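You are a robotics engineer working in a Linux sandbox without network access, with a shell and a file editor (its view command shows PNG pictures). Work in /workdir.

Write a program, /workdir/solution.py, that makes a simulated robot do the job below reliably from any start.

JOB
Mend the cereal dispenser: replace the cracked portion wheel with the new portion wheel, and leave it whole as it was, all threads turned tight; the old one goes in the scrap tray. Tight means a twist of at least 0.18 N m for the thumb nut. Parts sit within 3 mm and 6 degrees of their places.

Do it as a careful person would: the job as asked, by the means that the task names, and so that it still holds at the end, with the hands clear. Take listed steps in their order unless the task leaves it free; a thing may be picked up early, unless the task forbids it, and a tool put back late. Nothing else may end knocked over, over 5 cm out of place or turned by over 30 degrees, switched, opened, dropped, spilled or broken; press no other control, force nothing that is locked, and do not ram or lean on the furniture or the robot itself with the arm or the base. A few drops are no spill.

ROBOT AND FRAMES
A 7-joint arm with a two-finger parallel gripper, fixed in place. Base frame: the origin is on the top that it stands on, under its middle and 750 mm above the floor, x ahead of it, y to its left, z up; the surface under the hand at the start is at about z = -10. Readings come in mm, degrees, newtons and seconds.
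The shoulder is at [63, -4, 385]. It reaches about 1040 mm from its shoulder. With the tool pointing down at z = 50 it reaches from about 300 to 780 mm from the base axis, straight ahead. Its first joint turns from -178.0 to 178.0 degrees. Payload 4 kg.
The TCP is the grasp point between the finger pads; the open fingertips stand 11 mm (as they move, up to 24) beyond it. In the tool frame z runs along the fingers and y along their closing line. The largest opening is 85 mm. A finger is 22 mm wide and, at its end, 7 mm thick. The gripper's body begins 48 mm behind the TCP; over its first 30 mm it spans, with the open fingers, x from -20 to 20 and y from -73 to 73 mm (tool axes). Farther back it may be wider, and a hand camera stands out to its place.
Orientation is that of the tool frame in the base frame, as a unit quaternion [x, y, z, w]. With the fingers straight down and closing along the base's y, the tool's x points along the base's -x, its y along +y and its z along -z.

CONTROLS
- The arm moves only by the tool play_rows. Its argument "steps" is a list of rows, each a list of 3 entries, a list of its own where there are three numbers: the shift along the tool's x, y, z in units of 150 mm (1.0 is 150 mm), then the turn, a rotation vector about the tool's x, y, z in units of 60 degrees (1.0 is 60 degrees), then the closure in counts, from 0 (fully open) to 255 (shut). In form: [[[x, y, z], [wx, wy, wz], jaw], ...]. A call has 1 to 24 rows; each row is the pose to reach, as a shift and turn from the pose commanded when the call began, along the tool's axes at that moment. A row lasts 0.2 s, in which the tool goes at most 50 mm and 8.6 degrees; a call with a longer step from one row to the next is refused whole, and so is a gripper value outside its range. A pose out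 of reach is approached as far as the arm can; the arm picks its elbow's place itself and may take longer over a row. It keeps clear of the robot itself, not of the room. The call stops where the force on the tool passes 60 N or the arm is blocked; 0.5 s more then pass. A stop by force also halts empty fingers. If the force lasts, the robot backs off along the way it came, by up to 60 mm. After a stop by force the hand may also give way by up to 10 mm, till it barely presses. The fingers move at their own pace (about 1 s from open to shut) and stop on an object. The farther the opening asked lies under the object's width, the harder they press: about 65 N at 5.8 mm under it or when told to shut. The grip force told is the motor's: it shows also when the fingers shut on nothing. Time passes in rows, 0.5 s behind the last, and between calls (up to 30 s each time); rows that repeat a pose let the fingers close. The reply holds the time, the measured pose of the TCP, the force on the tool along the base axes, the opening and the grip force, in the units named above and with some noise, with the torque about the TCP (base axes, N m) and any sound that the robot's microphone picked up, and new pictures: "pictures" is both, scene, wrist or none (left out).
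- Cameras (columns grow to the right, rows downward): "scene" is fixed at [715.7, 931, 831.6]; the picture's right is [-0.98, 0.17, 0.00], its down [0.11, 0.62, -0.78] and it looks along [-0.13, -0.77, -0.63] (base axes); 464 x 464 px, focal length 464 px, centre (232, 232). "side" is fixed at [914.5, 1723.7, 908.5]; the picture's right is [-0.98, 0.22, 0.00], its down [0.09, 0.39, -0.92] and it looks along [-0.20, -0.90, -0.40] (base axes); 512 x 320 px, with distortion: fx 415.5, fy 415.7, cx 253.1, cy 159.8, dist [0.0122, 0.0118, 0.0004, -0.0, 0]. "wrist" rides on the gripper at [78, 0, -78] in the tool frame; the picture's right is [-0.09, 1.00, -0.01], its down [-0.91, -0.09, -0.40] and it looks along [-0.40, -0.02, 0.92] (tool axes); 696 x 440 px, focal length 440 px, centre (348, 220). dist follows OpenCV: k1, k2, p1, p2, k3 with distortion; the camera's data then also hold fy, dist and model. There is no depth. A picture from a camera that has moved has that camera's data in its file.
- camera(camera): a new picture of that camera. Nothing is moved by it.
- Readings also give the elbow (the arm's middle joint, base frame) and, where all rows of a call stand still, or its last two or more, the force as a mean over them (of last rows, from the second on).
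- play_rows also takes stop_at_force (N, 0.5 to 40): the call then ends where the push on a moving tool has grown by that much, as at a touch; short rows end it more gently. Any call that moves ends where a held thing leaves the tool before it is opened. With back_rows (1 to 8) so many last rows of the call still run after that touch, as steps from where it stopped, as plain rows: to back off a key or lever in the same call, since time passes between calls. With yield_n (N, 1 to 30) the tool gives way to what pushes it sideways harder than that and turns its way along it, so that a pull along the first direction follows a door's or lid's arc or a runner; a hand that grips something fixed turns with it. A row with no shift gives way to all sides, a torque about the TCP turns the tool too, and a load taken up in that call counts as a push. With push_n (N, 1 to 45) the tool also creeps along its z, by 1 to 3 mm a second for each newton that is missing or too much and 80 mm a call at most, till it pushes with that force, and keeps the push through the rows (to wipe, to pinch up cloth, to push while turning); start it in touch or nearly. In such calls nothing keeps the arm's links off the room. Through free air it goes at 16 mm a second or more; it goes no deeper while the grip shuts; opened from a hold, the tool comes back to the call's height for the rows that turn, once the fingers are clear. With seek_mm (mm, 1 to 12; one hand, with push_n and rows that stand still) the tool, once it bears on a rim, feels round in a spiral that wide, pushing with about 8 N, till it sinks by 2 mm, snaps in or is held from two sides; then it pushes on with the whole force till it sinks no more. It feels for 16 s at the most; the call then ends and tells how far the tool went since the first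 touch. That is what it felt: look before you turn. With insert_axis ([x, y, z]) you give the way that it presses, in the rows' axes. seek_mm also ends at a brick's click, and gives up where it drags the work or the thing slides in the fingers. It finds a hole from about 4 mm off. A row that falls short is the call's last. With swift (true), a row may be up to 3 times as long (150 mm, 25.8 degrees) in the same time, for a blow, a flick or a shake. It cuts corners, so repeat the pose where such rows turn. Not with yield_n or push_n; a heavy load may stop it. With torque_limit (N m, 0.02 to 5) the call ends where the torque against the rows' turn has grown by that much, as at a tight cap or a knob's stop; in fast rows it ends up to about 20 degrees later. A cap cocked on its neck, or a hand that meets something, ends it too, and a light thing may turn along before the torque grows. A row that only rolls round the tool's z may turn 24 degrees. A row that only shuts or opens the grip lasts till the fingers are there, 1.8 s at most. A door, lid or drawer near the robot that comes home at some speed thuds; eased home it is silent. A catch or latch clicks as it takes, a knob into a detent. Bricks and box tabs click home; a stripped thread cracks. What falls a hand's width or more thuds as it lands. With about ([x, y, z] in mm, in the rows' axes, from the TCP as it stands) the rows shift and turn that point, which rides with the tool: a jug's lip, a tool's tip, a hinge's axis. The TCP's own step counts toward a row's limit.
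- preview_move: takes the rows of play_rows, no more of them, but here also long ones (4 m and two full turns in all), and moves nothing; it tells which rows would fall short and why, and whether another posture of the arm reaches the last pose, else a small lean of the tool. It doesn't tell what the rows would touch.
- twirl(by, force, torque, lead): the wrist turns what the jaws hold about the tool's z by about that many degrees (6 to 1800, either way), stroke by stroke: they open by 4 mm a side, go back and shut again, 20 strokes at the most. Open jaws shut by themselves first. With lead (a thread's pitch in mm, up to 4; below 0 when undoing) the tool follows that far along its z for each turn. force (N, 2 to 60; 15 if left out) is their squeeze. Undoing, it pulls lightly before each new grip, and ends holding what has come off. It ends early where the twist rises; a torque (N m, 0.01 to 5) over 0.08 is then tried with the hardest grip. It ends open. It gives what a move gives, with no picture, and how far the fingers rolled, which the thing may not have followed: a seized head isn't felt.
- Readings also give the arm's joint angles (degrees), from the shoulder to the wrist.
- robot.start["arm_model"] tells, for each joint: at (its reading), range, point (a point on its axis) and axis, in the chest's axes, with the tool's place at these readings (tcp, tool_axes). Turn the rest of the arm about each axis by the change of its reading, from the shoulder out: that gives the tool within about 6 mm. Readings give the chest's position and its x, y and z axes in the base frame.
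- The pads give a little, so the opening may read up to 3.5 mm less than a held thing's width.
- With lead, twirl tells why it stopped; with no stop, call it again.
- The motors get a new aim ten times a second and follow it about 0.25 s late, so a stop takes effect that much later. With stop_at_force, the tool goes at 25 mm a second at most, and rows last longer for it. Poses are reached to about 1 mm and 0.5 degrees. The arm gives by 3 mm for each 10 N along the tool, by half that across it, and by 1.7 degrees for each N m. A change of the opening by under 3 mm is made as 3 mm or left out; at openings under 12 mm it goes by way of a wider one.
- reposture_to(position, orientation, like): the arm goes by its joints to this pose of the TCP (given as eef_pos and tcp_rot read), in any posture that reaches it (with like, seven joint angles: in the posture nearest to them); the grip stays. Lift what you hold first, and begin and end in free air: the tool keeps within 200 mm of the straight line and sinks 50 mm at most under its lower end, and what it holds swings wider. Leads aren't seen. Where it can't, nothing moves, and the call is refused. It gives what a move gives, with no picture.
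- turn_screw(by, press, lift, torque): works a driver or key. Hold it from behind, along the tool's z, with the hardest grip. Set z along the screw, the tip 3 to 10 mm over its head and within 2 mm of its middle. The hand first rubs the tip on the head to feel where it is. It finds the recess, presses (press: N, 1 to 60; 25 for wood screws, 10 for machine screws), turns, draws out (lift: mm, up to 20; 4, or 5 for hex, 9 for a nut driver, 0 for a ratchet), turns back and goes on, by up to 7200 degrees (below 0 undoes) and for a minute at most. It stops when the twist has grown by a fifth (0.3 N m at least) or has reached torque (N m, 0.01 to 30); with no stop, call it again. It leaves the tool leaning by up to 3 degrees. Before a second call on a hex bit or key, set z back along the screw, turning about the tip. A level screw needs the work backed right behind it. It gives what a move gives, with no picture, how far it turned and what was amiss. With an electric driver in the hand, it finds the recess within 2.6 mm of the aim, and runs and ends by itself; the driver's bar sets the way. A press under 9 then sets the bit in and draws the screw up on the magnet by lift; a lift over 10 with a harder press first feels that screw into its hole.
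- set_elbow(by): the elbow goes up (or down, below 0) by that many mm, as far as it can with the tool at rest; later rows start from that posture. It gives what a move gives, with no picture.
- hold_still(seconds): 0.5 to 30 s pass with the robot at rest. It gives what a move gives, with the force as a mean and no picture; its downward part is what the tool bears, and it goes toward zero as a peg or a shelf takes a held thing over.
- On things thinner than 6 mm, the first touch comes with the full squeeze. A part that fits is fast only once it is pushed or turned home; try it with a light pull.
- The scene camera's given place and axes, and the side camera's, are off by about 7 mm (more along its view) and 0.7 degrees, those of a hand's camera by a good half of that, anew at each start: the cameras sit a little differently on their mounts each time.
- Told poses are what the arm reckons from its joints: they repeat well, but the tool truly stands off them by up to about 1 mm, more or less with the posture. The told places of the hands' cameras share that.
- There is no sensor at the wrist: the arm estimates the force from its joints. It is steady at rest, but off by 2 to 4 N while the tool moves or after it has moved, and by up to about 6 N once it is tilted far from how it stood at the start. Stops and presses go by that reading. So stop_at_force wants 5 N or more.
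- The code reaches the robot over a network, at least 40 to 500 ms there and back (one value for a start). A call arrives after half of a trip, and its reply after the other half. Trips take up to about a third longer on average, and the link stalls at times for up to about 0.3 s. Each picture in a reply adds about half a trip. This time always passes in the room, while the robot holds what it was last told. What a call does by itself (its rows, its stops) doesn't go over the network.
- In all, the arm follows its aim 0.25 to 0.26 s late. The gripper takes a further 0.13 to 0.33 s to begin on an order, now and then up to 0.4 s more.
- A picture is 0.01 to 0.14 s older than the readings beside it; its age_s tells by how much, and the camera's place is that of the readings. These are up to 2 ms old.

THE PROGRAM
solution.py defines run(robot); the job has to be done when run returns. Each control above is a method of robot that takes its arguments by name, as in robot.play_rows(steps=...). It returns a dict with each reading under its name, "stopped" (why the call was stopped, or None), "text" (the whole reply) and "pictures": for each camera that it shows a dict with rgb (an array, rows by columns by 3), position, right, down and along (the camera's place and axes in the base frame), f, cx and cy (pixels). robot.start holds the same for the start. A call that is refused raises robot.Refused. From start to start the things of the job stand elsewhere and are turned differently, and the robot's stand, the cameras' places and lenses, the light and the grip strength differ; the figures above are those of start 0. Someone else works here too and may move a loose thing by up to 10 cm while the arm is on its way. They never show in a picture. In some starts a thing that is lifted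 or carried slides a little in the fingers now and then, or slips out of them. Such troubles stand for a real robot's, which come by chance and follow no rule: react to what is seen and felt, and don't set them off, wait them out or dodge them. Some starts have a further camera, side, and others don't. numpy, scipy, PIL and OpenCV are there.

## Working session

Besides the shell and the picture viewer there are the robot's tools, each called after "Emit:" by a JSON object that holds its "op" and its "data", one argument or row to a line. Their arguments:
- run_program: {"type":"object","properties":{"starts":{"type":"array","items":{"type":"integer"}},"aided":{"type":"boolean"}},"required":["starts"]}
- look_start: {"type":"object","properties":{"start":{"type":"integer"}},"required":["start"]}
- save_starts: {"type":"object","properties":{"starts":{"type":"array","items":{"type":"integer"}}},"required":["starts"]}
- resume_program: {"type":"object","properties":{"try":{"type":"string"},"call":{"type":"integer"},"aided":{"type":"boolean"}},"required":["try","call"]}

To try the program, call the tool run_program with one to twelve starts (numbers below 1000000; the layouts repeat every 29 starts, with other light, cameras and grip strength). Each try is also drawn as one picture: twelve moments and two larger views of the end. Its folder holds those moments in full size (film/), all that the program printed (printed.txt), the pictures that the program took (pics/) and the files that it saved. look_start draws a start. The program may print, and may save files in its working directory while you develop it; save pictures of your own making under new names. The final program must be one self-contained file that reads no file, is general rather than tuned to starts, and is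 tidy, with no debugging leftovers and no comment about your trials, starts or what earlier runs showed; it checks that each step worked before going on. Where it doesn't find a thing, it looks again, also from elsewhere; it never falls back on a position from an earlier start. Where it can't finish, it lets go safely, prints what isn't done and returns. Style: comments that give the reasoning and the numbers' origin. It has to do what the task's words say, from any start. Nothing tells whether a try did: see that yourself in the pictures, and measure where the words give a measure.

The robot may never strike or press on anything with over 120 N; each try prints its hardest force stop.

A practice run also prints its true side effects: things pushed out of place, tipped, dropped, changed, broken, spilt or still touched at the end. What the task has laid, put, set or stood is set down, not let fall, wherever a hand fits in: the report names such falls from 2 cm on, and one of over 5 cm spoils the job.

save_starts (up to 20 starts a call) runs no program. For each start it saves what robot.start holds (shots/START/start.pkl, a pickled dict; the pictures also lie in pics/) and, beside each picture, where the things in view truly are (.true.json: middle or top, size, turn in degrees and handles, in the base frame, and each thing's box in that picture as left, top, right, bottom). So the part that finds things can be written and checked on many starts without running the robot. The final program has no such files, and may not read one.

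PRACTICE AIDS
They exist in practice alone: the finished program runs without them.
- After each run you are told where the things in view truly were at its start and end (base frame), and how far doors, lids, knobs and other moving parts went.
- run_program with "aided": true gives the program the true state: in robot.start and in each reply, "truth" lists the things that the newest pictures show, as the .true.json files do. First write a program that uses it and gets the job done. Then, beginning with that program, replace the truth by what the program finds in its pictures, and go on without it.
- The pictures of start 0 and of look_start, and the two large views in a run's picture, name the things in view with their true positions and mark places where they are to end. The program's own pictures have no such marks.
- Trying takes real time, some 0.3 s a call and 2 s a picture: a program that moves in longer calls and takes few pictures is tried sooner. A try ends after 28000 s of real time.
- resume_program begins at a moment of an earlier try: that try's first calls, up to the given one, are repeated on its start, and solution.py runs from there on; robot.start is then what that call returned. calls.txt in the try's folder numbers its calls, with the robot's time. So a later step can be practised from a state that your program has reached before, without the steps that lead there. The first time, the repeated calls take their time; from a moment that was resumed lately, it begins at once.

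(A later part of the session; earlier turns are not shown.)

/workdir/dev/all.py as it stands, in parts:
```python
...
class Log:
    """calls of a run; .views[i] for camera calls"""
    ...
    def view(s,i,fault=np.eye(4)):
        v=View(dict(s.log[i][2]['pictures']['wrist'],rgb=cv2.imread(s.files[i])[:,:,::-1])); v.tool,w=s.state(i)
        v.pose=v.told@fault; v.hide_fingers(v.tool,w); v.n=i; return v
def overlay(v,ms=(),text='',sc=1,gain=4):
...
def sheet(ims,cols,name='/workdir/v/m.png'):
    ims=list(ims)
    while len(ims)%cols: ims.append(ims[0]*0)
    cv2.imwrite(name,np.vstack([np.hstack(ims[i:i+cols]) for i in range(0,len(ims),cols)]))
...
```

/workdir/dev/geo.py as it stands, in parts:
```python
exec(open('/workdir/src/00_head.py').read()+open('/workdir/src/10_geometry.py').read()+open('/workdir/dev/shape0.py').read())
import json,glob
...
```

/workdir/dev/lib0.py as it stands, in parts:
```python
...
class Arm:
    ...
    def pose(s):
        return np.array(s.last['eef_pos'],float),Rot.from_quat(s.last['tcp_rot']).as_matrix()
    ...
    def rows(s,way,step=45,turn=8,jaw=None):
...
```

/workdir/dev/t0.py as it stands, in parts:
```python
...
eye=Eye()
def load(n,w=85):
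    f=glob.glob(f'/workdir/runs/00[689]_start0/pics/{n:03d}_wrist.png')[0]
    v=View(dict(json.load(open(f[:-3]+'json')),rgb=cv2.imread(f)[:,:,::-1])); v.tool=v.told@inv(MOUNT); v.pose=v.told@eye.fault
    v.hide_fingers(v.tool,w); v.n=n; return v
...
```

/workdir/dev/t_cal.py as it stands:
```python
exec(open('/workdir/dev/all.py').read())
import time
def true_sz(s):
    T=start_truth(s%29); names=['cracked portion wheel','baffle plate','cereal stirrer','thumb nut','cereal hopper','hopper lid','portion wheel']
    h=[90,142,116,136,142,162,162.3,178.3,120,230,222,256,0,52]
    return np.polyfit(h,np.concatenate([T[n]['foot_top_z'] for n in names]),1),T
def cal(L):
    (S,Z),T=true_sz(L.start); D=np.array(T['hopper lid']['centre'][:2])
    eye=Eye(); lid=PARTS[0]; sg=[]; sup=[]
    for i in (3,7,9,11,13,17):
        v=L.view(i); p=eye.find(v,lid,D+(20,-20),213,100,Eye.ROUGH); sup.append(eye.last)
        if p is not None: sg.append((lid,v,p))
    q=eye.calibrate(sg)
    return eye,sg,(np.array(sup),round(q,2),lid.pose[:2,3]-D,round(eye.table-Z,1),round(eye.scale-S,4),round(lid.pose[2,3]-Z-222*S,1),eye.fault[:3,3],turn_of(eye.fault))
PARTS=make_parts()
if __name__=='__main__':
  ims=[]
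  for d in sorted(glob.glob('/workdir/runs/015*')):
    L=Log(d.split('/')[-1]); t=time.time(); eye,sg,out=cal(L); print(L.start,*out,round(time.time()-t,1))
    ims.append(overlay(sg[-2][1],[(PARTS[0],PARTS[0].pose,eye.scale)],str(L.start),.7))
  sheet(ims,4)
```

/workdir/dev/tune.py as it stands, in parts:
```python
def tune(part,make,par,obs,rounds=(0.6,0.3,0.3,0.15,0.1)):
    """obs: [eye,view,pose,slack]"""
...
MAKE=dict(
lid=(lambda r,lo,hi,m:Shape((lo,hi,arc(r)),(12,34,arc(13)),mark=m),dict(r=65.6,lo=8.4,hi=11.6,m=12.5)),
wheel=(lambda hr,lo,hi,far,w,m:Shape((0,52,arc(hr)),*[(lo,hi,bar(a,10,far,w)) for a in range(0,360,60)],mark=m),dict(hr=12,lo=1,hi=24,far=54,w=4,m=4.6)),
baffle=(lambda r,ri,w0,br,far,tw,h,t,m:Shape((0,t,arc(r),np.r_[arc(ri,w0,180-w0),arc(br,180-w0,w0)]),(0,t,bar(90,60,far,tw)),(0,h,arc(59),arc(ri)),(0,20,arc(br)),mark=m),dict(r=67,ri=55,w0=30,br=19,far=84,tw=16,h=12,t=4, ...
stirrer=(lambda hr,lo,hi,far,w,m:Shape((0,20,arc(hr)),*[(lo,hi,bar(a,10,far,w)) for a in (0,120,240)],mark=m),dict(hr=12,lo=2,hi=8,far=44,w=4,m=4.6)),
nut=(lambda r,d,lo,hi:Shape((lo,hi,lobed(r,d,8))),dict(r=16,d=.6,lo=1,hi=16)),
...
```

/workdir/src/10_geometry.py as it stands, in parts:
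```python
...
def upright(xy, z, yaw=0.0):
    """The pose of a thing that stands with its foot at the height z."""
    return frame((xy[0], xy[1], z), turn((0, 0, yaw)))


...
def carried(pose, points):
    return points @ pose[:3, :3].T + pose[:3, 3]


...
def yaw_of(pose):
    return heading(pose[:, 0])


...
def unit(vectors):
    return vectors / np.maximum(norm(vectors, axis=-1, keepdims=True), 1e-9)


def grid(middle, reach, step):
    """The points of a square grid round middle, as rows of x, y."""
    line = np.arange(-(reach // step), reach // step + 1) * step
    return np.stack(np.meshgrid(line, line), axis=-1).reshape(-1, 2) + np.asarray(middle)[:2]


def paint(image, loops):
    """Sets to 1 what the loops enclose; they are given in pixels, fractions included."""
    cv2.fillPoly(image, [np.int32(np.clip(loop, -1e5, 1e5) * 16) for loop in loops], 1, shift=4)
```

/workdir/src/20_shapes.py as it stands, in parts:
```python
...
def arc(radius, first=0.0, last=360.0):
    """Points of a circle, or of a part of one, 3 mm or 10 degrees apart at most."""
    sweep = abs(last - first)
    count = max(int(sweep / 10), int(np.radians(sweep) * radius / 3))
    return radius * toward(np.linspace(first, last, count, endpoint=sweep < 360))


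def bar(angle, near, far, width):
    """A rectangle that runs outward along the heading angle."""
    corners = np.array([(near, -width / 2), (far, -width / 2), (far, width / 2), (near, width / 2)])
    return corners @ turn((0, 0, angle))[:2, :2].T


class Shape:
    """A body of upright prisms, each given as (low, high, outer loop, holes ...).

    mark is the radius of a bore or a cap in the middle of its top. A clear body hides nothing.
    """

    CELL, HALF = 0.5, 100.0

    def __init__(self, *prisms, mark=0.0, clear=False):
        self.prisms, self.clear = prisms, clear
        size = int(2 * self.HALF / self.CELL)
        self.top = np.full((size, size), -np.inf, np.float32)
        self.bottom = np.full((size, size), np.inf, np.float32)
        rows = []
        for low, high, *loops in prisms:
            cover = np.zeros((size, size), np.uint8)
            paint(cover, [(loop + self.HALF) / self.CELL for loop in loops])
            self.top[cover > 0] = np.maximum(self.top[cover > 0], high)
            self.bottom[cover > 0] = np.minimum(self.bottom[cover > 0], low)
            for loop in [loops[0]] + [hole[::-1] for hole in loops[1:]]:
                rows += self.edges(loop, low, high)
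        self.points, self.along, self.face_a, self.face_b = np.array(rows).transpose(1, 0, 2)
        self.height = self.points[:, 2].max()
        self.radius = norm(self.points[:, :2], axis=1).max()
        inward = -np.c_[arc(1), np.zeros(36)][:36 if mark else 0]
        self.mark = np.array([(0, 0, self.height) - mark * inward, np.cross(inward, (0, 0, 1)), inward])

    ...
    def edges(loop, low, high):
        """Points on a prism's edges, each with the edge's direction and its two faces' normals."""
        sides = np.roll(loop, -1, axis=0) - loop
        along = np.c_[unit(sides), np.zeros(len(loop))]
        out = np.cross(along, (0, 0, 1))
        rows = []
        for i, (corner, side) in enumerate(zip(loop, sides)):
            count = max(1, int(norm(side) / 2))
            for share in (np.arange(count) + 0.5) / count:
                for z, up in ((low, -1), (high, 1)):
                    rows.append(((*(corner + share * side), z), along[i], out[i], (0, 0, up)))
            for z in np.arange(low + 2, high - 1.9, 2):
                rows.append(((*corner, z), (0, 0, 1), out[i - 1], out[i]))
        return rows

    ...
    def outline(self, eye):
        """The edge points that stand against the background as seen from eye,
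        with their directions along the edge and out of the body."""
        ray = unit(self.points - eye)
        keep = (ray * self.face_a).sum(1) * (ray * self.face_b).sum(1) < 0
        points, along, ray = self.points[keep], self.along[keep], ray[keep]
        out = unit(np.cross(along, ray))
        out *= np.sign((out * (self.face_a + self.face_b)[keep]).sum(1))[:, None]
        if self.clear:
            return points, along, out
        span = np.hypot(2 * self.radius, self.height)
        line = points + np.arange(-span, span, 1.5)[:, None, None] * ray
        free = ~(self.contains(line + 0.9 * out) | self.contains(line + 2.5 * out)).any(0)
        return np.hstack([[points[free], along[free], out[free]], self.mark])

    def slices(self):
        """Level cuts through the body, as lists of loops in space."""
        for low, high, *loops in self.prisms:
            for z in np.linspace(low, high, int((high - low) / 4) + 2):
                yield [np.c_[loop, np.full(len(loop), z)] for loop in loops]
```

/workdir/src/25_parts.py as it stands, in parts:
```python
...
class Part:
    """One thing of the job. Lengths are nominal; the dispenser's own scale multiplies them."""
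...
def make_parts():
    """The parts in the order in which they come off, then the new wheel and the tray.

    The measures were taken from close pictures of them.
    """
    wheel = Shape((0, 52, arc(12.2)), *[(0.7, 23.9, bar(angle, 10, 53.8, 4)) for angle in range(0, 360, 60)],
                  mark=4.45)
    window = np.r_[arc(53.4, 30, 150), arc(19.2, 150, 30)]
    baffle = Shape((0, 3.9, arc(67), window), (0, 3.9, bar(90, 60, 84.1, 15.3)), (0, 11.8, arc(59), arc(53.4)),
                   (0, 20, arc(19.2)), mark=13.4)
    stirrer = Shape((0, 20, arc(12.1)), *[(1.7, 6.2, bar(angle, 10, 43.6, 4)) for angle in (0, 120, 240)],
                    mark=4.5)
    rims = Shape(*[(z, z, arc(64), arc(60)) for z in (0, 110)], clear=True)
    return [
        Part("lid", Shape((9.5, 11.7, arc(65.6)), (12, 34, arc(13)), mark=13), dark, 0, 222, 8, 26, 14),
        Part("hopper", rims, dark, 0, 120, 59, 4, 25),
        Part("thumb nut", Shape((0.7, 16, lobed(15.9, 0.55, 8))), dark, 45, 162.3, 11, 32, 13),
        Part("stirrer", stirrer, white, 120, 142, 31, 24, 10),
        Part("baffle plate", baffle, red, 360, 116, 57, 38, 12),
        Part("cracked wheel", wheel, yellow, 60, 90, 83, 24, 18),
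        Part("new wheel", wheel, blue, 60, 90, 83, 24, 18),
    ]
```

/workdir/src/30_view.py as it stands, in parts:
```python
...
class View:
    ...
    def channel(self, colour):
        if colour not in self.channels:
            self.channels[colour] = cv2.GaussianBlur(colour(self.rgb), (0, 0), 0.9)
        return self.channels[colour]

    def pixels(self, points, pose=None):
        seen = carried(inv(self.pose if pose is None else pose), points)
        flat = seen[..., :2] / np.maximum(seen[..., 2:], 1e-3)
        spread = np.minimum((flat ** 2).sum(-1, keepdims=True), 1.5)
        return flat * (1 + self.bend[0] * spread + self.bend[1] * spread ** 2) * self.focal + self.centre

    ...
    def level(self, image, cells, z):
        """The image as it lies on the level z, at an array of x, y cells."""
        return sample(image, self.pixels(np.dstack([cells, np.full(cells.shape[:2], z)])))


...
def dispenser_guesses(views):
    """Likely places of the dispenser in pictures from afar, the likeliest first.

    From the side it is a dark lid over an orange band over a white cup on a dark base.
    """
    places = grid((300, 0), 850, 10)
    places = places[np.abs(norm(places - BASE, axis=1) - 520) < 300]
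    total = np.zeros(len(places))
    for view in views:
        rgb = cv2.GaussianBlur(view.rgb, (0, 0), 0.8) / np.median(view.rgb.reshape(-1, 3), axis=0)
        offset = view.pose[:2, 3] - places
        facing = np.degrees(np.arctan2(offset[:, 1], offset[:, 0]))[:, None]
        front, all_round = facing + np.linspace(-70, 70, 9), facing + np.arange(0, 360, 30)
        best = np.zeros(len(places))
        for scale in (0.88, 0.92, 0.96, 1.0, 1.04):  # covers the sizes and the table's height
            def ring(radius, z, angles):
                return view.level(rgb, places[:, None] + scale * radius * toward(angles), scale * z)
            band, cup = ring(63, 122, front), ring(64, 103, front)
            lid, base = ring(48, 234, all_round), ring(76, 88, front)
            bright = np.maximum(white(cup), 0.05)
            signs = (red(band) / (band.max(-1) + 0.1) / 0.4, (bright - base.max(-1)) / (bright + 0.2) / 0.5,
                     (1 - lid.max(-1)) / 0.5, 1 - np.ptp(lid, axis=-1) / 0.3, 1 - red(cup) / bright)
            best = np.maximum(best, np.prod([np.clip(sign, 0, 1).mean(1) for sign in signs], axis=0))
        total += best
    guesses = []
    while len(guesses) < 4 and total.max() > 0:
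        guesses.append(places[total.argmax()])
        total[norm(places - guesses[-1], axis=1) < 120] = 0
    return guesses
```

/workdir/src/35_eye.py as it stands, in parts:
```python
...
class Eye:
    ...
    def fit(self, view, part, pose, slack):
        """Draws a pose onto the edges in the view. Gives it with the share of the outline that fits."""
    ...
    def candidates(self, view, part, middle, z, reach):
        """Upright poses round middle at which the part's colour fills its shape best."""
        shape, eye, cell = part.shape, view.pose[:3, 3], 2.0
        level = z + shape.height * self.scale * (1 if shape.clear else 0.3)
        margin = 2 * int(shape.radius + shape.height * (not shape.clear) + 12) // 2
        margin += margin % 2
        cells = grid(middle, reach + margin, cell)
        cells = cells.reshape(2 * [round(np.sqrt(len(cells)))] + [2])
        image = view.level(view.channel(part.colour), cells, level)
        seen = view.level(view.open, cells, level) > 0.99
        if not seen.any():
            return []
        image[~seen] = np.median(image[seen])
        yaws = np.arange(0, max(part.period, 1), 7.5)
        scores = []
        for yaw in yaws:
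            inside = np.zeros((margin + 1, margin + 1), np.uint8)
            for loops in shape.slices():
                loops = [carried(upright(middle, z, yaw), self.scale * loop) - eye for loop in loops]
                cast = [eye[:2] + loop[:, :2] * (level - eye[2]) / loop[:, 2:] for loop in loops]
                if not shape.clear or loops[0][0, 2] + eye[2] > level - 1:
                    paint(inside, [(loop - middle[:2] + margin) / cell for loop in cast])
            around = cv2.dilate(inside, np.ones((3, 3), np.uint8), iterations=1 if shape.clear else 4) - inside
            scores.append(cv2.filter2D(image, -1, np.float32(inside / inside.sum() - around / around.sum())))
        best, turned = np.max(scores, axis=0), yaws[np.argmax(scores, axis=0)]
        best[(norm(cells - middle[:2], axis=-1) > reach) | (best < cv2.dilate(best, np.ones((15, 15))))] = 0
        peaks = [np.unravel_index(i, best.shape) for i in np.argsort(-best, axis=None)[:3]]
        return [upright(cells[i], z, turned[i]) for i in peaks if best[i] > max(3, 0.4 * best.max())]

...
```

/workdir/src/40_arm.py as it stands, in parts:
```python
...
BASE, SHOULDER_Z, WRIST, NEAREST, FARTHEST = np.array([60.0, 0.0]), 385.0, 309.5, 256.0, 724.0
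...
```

View /workdir/v/m.png

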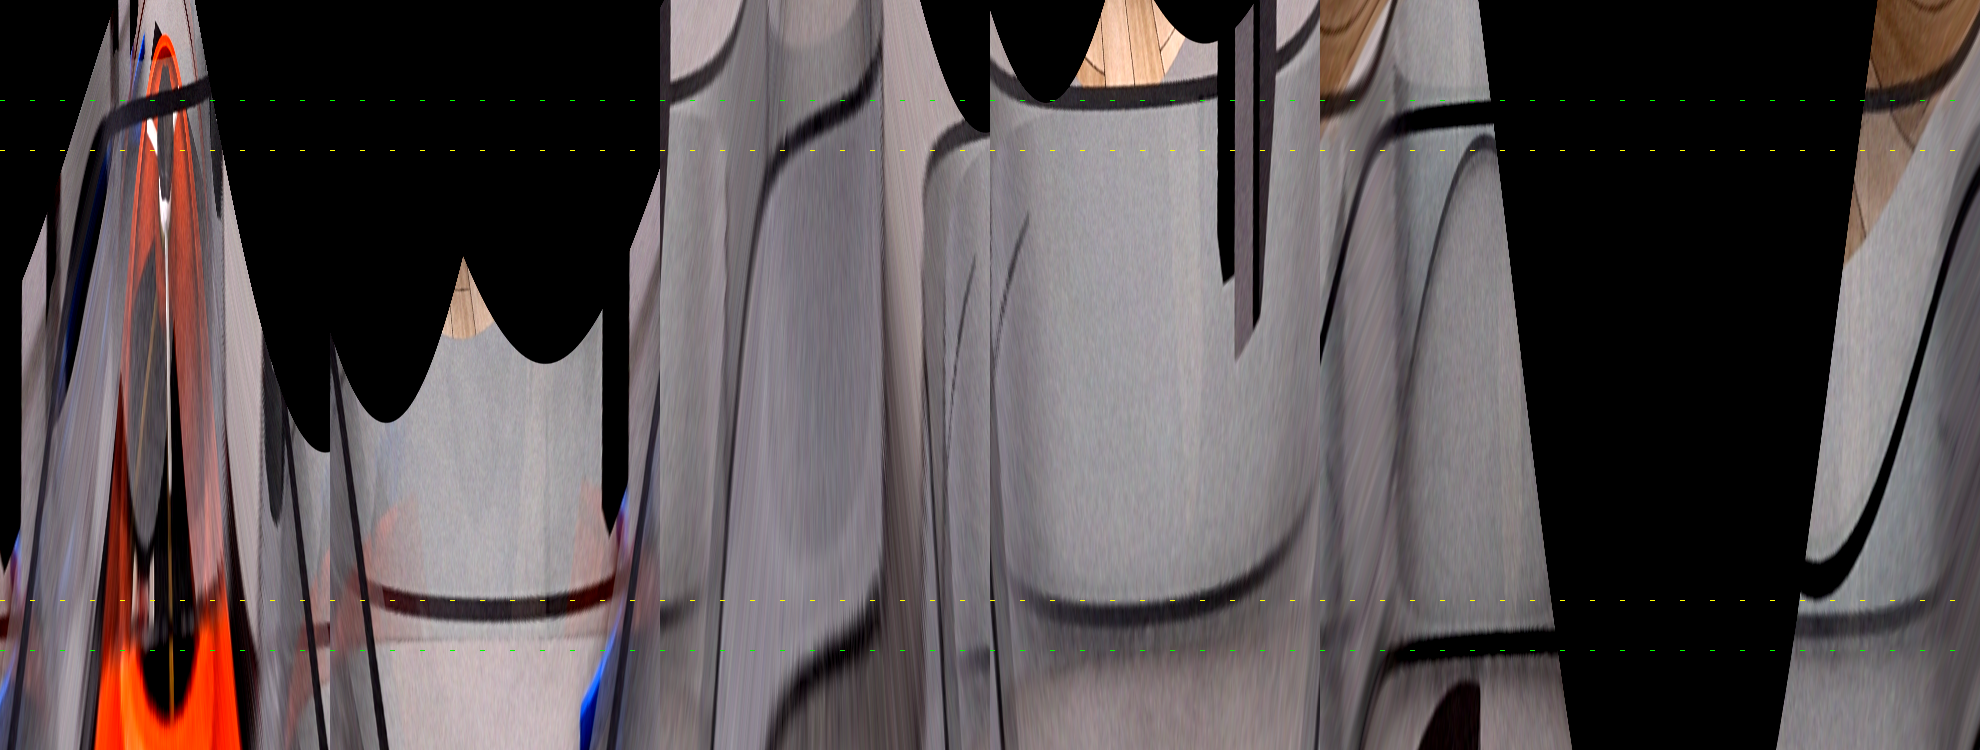

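```bash
cd /workdir && python - <<'E'
p='/workdir/src/20_shapes.py'; s=open(p).read()
s=s.replace("mark=0.0, clear=False):\n        self.prisms, self.clear = prisms, clear\n","mark=0.0):\n        self.prisms = prisms\n")
s=s.replace(" A clear body hides nothing.","")
s=s.replace('''        if self.clear:
            return points, along, out
''','')
a=s.index("    def slices(self):")
s=s[:a]+'''    def pattern(self, project, size):
        """A filter that answers where the body stands out; project gives its points' places in it."""
        inside = np.zeros((size, size), np.uint8)
        for low, high, *loops in self.prisms:
            for z in np.linspace(low, high, int((high - low) / 4) + 2):
                paint(inside, [project(raised(loop, z)) for loop in loops])
        return contrast(inside, 4)


class Bands:
    """A clear tube, of which only the dark bands round its two ends show well."""

    def __init__(self, radius, height, band):
        self.radius, self.height, self.level = radius, height, height - band / 2
        self.rims = ((0, -1), (band, 1), (height - band, -1), (height, 1))

    def outline(self, eye):
        ring = arc(self.radius)
        ring = ring[np.abs((unit(eye - raised(ring, self.height / 2))[:, :2] * unit(ring)).sum(1)) > 0.12]
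        along = np.cross((0, 0, 1), unit(raised(ring, 0)))
        return np.hstack([[raised(ring, z), along, raised(0 * ring, up)] for z, up in self.rims])

    def pattern(self, project, size):
        inside = np.zeros((size, size), np.uint8)
        ring = project(raised(arc(self.radius), self.level))
        cv2.polylines(inside, [np.int32(ring * 16)], True, 1, shift=4)
        return contrast(inside, 2)


def contrast(inside, border):
    """The filter for the mean inside a mask less the mean in a border round it."""
    around = cv2.dilate(inside, np.ones((3, 3), np.uint8), iterations=border) - inside
    return np.float32(inside / inside.sum() - around / around.sum())
'''
s=s.replace("        self.height = self.points[:, 2].max()\n","        self.height = self.points[:, 2].max()\n        self.level = self.points[:, 2].mean()\n")
s=s.replace("np.c_[unit(sides), np.zeros(len(loop))]","raised(unit(sides), 0)").replace("-np.c_[arc(1), np.zeros(36)]","-raised(arc(1), 0)")
open(p,'w').write(s)
p='/workdir/src/10_geometry.py'; s=open(p).read()
s=s.replace('''def grid(middle, reach, step):
    """The points of a square grid round middle, as rows of x, y."""''','''def raised(places, z):
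    """Points in space from places given as x, y."""
    return np.concatenate([places, np.full((*np.shape(places)[:-1], 1), z)], axis=-1)


def grid(middle, reach, step):
    """The places of a square grid round middle; x grows along its rows."""''')
s=s.replace(".reshape(-1, 2) + np.asarray"," + np.asarray")
open(p,'w').write(s)
p='/workdir/src/30_view.py'; s=open(p).read()
s=s.replace("np.dstack([cells, np.full(cells.shape[:2], z)])","raised(cells, z)")
s=s.replace("np.abs(norm(places - BASE, axis=1) - 520)","np.abs(norm(places - BASE, axis=-1) - 520)")
open(p,'w').write(s)
p='/workdir/src/25_parts.py'; s=open(p).read()
s=s.replace("    rims = Shape(*[(z, z, arc(64), arc(60)) for z in (0, 110)], clear=True)\n","").replace('"hopper", rims','"hopper", Bands(64, 110, 5)')
open(p,'w').write(s)
p='/workdir/src/35_eye.py'; s=open(p).read()
a=s.index("        shape, eye, cell = part.shape"); b=s.index("        best, turned = ")
s=s[:a]+'''        eye, level = view.pose[:3, 3], z + part.shape.level * self.scale
        margin = 2 * int(part.shape.radius / 2 + 15)
        cells = grid(middle, reach + margin, 2.0)
        image = view.level(view.channel(part.colour), cells, level)
        seen = view.level(view.open, cells, level) > 0.99
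        if not seen.any():
            return []
        image[~seen] = np.median(image[seen])

        def score(yaw):
            def project(points):
                ray = carried(upright(middle, z, yaw), self.scale * points) - eye
                return (eye[:2] + ray[:, :2] * (level - eye[2]) / ray[:, 2:] - middle[:2] + margin) / 2.0
            return cv2.filter2D(image, -1, part.shape.pattern(project, margin + 1))
        yaws = np.arange(0, max(part.period, 1), 7.5)
        scores = [score(yaw) for yaw in yaws]
'''+s[b:]
s=s.replace("best[i] > max(3, 0.4 * best.max())","best[i] > max(1, 0.4 * best.max())")
open(p,'w').write(s)
E
cat > /tmp/a.py <<'E'
__name__='x'
exec(open('/workdir/dev/t0.py').read())
exec(open('/workdir/dev/tune.py').read())
ims=[];obs=[]
for n,w,z in((62,28,0),(44,48,120),(55,4,None),(49,28,120),(40,48,120),(51,4,120)):
    v=load(n,w)
    if z is None: p=upright(D,v.tool[2,3]+1-103)
    else:
        z=eye.table+z*eye.scale; p=eye.candidates(v,hop,v.tool[:2,3],z,100)[0] if n in(62,44,40) else upright(D,z,-143)
    sl=np.array([5,5,3,2,2,0]) if z is None else np.array([5,5,.3,.2,.2,0])
    p0=p;p,q=eye.fit(v,hop,p,sl); print(q,p0[:3,3],p[:3,3],np.degrees(p[:2,2]))
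    obs.append([eye,v,p,sl])
tune(hop,Bands,dict(radius=64,height=110,band=5),obs)
sheet([overlay(v,[(hop,p,eye.scale)],sc=1.2)[:,:640] for _,v,p,_ in obs],3)
E
python /tmp/a.py
```

```text
9 0.7687861271676301 0.9382698235189978 -10.121312130373877 [ 1.52 -1.38 10.79] [553.84 143.62] -142.58359373127612
0.9455040871934605 [468.08 328.5  -10.12] [469.87 328.09  -9.4 ] [-0.29 -0.2 ]
0.6102719033232629 [554.5  143.2  102.47] [554.96 143.94 102.75] [-0.18  0.12]
0.7478991596638656 [555.  144.  172.8] [553.78 142.59 173.6 ] [-0.42 -0.34]
0.6475409836065574 [555.   144.   102.47] [554.39 143.9  102.92] [-0.34 -0.24]
0.7931034482758621 [553.94 144.18 102.47] [554.11 144.59 102.74] [ 0.02 -0.39]
0.679324894514768 [555.   144.   102.47] [553.37 143.76 103.13] [-0.31 -0.56]
hopper 0.554 {'radius': 64, 'height': 110, 'band': 5} [0.94 0.61 0.75 0.65 0.79 0.71]
```

```bash
cd /workdir && cat > src/50_table.py <<'E'


# ---------------------------------------------------------------- the table

class Table:
    """A map of where the table top has been seen bare."""

    CELL = 5.0
    TALLEST = 265.0  # the leaflet's height, which is assumed wherever the top has not been seen

    def __init__(self, z, axis, views):
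        self.z, self.axis = z, axis
        self.cells = grid(BASE, 950, self.CELL)
        self.bare = np.zeros(self.cells.shape[:2], bool)
        beside = np.abs(self.distance(axis) - 180) < 50
        colours = np.vstack([view.level(view.rgb, self.cells, z)[beside & self.in_sight(view)] for view in views])
        self.hue = np.median(self.hue_of(colours), axis=0)
        for view in views:
            self.bare |= self.bare_in(view)
        # Other tables stand close by; only the top that the dispenser stands on counts.
        _, patches = cv2.connectedComponents(np.uint8(self.bare | (self.distance(axis) < 150)), connectivity=4)
        self.bare &= patches == self.at(patches, axis)

    @staticmethod
    def hue_of(rgb):
        return np.diff(np.log(rgb + 8), axis=-1)

    def distance(self, place):
        return norm(self.cells - place[:2], axis=-1)

    def at(self, layer, places):
        cell = np.rint((places[..., :2] - self.cells[0, 0]) / self.CELL)
        column, row = np.moveaxis(np.clip(cell, 0, len(layer) - 1).astype(int), -1, 0)
        return layer[row, column]

    def in_sight(self, view):
        """The cells that the view shows, unless the dispenser could be in the way."""
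        cover = np.zeros(view.open.shape, np.uint8)
        body = np.vstack([raised(self.axis + arc(radius), self.z + z) for radius, z in ((105, 0), (105, 92), (68, 240))])
        if (carried(inv(view.pose), body)[:, 2] > 0).all():
            paint(cover, [cv2.convexHull(np.float32(view.pixels(body)))[:, 0]])
        return (view.level(view.open * (1 - cover), self.cells, self.z) > 0.99) & (self.distance(view.pose[:, 3]) < 650)

    def bare_in(self, view):
        """The cells that look like the bare top: smooth, of its hue, and as bright as most of it."""
        rgb = cv2.GaussianBlur(view.rgb, (0, 0), 1.6)
        rough = cv2.morphologyEx(np.log(rgb + 8), cv2.MORPH_GRADIENT, np.ones((7, 7))).mean(-1)
        plain = (rough < 0.07) & (norm(self.hue_of(rgb) - self.hue, axis=-1) < 0.08)
        plain = (view.level(np.float32(plain), self.cells, self.z) > 0.99) & self.in_sight(view)
        plain = cv2.morphologyEx(np.uint8(plain), cv2.MORPH_OPEN, np.ones((3, 3)))
        count, patches, stats, _ = cv2.connectedComponentsWithStats(plain, connectivity=4)
        light = np.log(view.level(rgb.mean(-1), self.cells, self.z) + 8)
        large = [i for i in range(1, count) if stats[i, cv2.CC_STAT_AREA] > 250]
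        return np.isin(patches, [i for i in large
                                 if abs(np.median(light[patches == i]) - np.median(light[plain > 0])) < 0.25])
E
cat > dev/t_map.py <<'E'
__name__='x'
exec(open('/workdir/dev/t_cal.py').read())
ims=[]
for d in sorted(glob.glob('/workdir/runs/015*')):
    L=Log(d.split('/')[-1]); eye,sg,out=cal(L); print(L.start,*out[1:6])
    vs=[L.view(i,eye.fault) for i in L.idx]; t=time.time()
    T=Table(eye.table,PARTS[0].pose[:2,3],vs); t=time.time()-t
    st=np.array([np.where(T.in_sight(v)[...,None],v.level(v.rgb,T.cells,T.z),np.nan) for v in vs]); im=np.nan_to_num(np.nanmean(st,0))[:,:,::-1]*1.3
    im[T.bare]=im[T.bare]*.7+(0,70,0)
    ims.append(cv2.resize(np.clip(im,0,255).astype(np.uint8)[::-1][10:330,110:],None,fx=1.6,fy=1.6))
print(t); sheet(ims,4)
E
python -W ignore dev/t_map.py
```

```text
29 0.83 [-1.06 -0.03] -1.6 -0.0001 -1.7
30 0.81 [-0.11 -0.95] -0.7 -0.0014 -1.0
31 0.88 [ 0.61 -0.28] -0.9 -0.0013 -1.2
32 0.8 [-0.89 -0.17] -0.3 -0.0057 -1.5
33 0.83 [-0.4  -0.53] -1.9 0.0007 -1.8
34 0.82 [-1.05  0.29] -1.2 0.0025 -0.6
36 0.77 [-0.31  0.19] -0.8 -0.0036 -1.6
42 0.78 [-0.06  0.33] -0.3 -0.0026 -0.9
45 0.82 [ 0.16 -0.47] -0.9 -0.0019 -1.3
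50 0.71 [ 1.01 -0.39] -1.7 -0.0004 -1.8
51 0.86 [ 0.28 -0.08] -0.9 -0.003 -1.5
56 0.77 [ 0.35 -0.86] 0.1 -0.003 -0.6
0.6450221538543701
```

View /workdir/v/m.png

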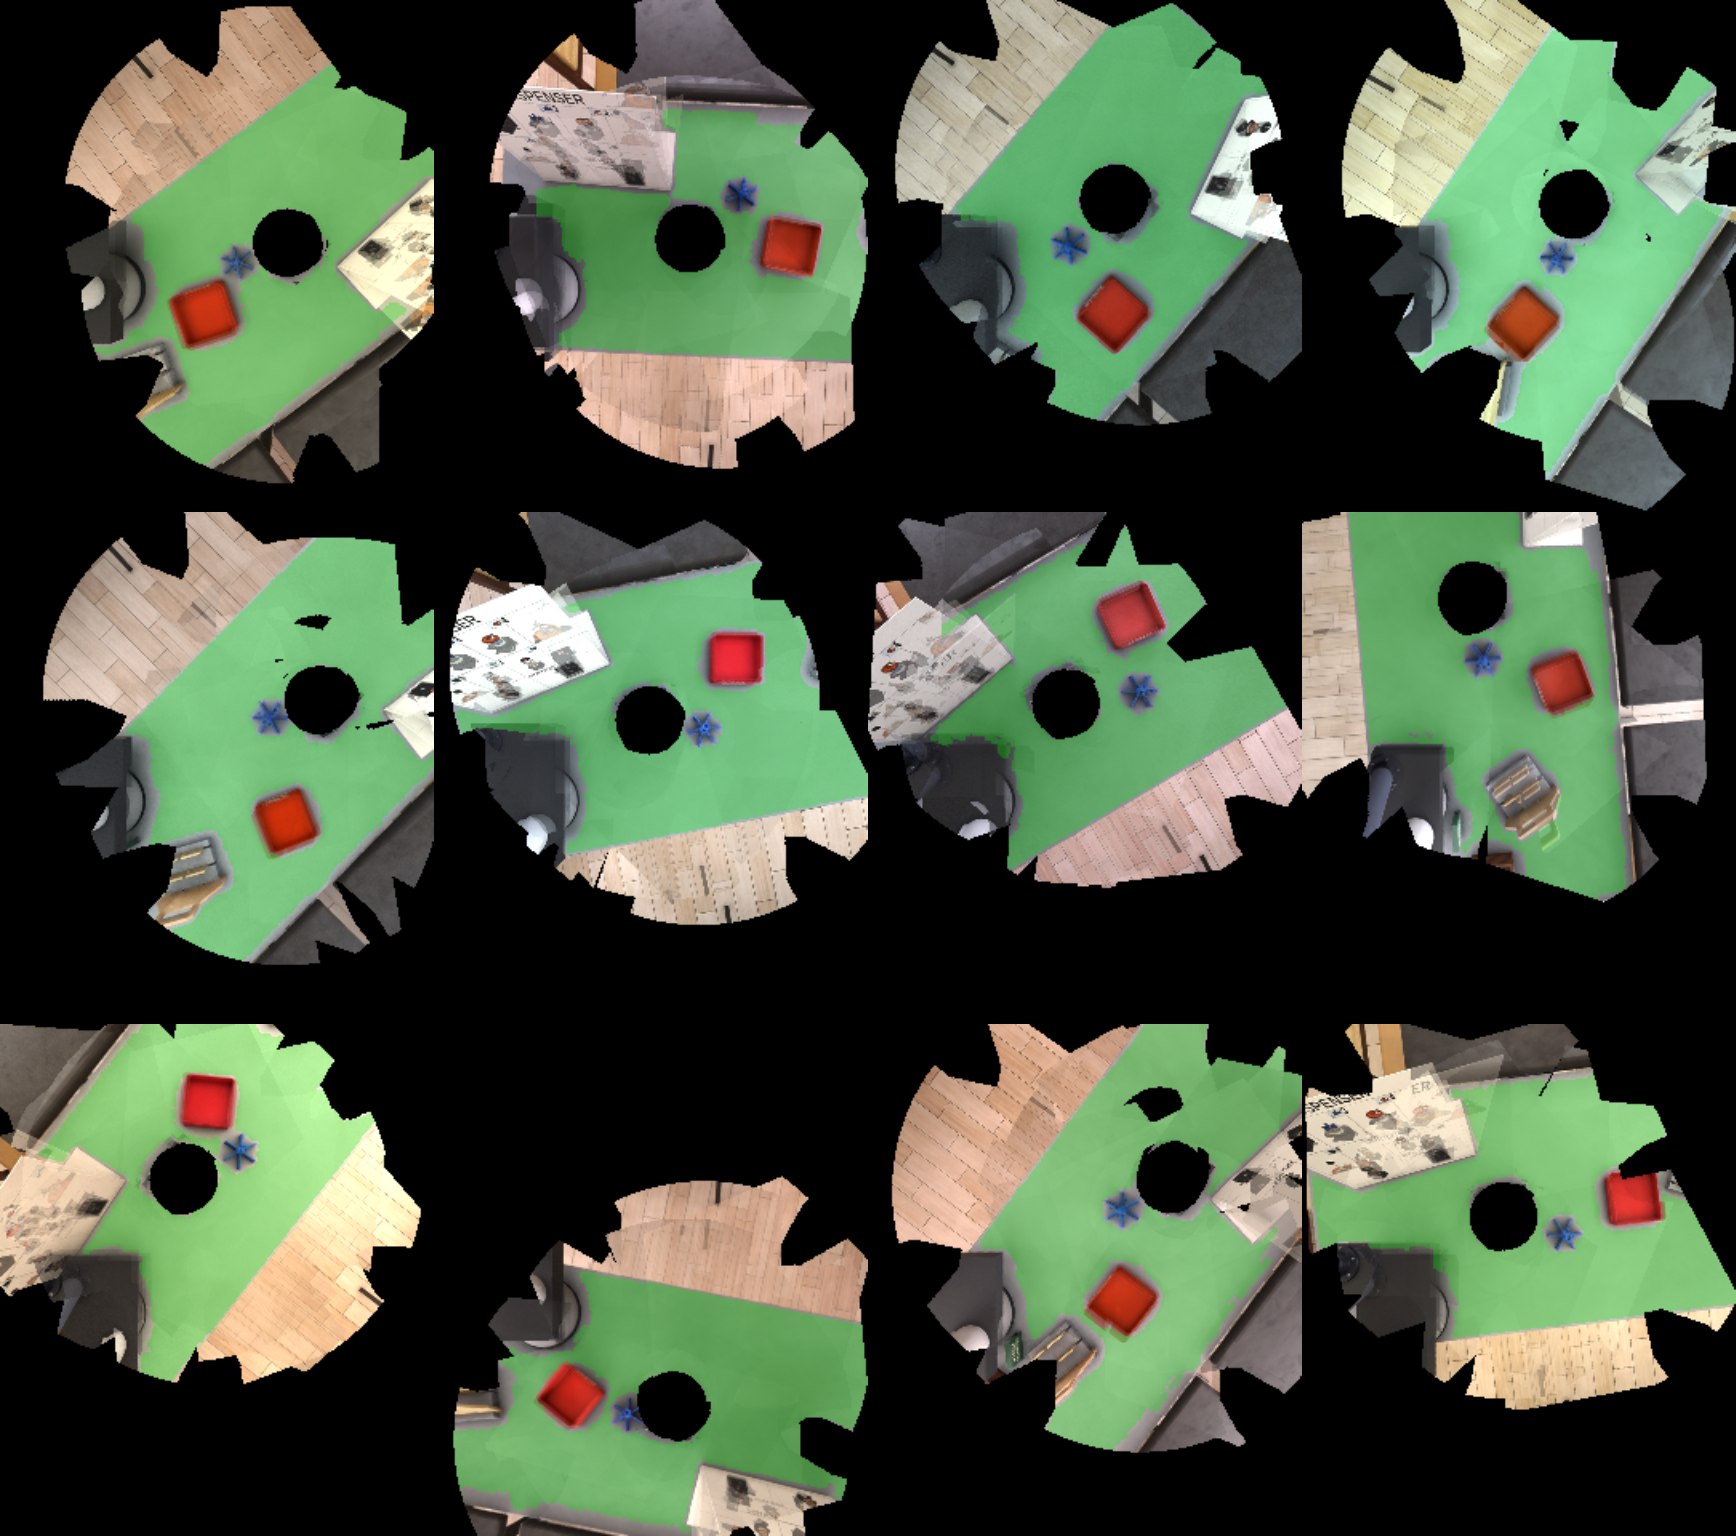

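```bash
cd /workdir && sed -i 's/(9.5, 11.7, arc(65.6))/(8.5, 11, arc(65.5))/' src/25_parts.py && cat >> dev/tune.py <<'E'
def cupshape(ro,ri,h,near,far,y0,y1,ph):
    posts=[(0,ph,bar(90,near,far,y1-y0)+(side*(y0+y1)/2,0)) for side in(-1,1)]
    return Shape((0,h,arc(ro),arc(ri)),*posts)
MAKE['cup']=(cupshape,dict(ro=64,ri=58,h=26,near=70,far=84,y0=9,y1=15,ph=44))
E
cat > /tmp/a.py <<'E'
__name__='x'
exec(open('/workdir/dev/t0.py').read())
exec(open('/workdir/dev/tune.py').read())
cup=Part('cup',cupshape(**MAKE['cup'][1]),white,360,90)
obs=[]
for n in (197,200,203,207,171,182):
    v=load(n,38); sl=np.array([3,3,.5,.2,.2,2])
    p,q=eye.fit(v,cup,upright(D,eye.table+90*eye.scale,-142.7),sl); obs.append([eye,v,p,sl])
tune(cup,*MAKE['cup'],obs,rounds=(1.2,.6,.6,.3,.15,.1))
for _,v,p,_ in obs: print(p[:3,3],yaw_of(p))
sheet([overlay(v,[(cup,p,eye.scale)],sc=.9) for _,v,p,_ in obs],3)
E
python /tmp/a.py
```

```text
9 0.7284345047923323 0.9460047406164078 -11.171998534115728 [ 1.49 -1.16  9.18] [553.82 143.63] -142.5712284490951
cup 0.398 {'ro': 64, 'ri': 57.45, 'h': 26.1, 'near': 71.2, 'far': 85.1, 'y0': 9.15, 'y1': 19.8, 'ph': 47.0} [0.78 0.8  0.85 0.96 0.71 0.63]
[551.99 144.49  71.92] -142.13060762588822
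[554.29 144.85  70.04] -142.81554067797822
[554.49 142.91  71.49] -142.88012839067008
[553.59 145.69  72.2 ] -145.0481689386691
[551.84 144.51  72.27] -142.4417682224569
[552.22 144.37  73.51] -140.68339946805813
```

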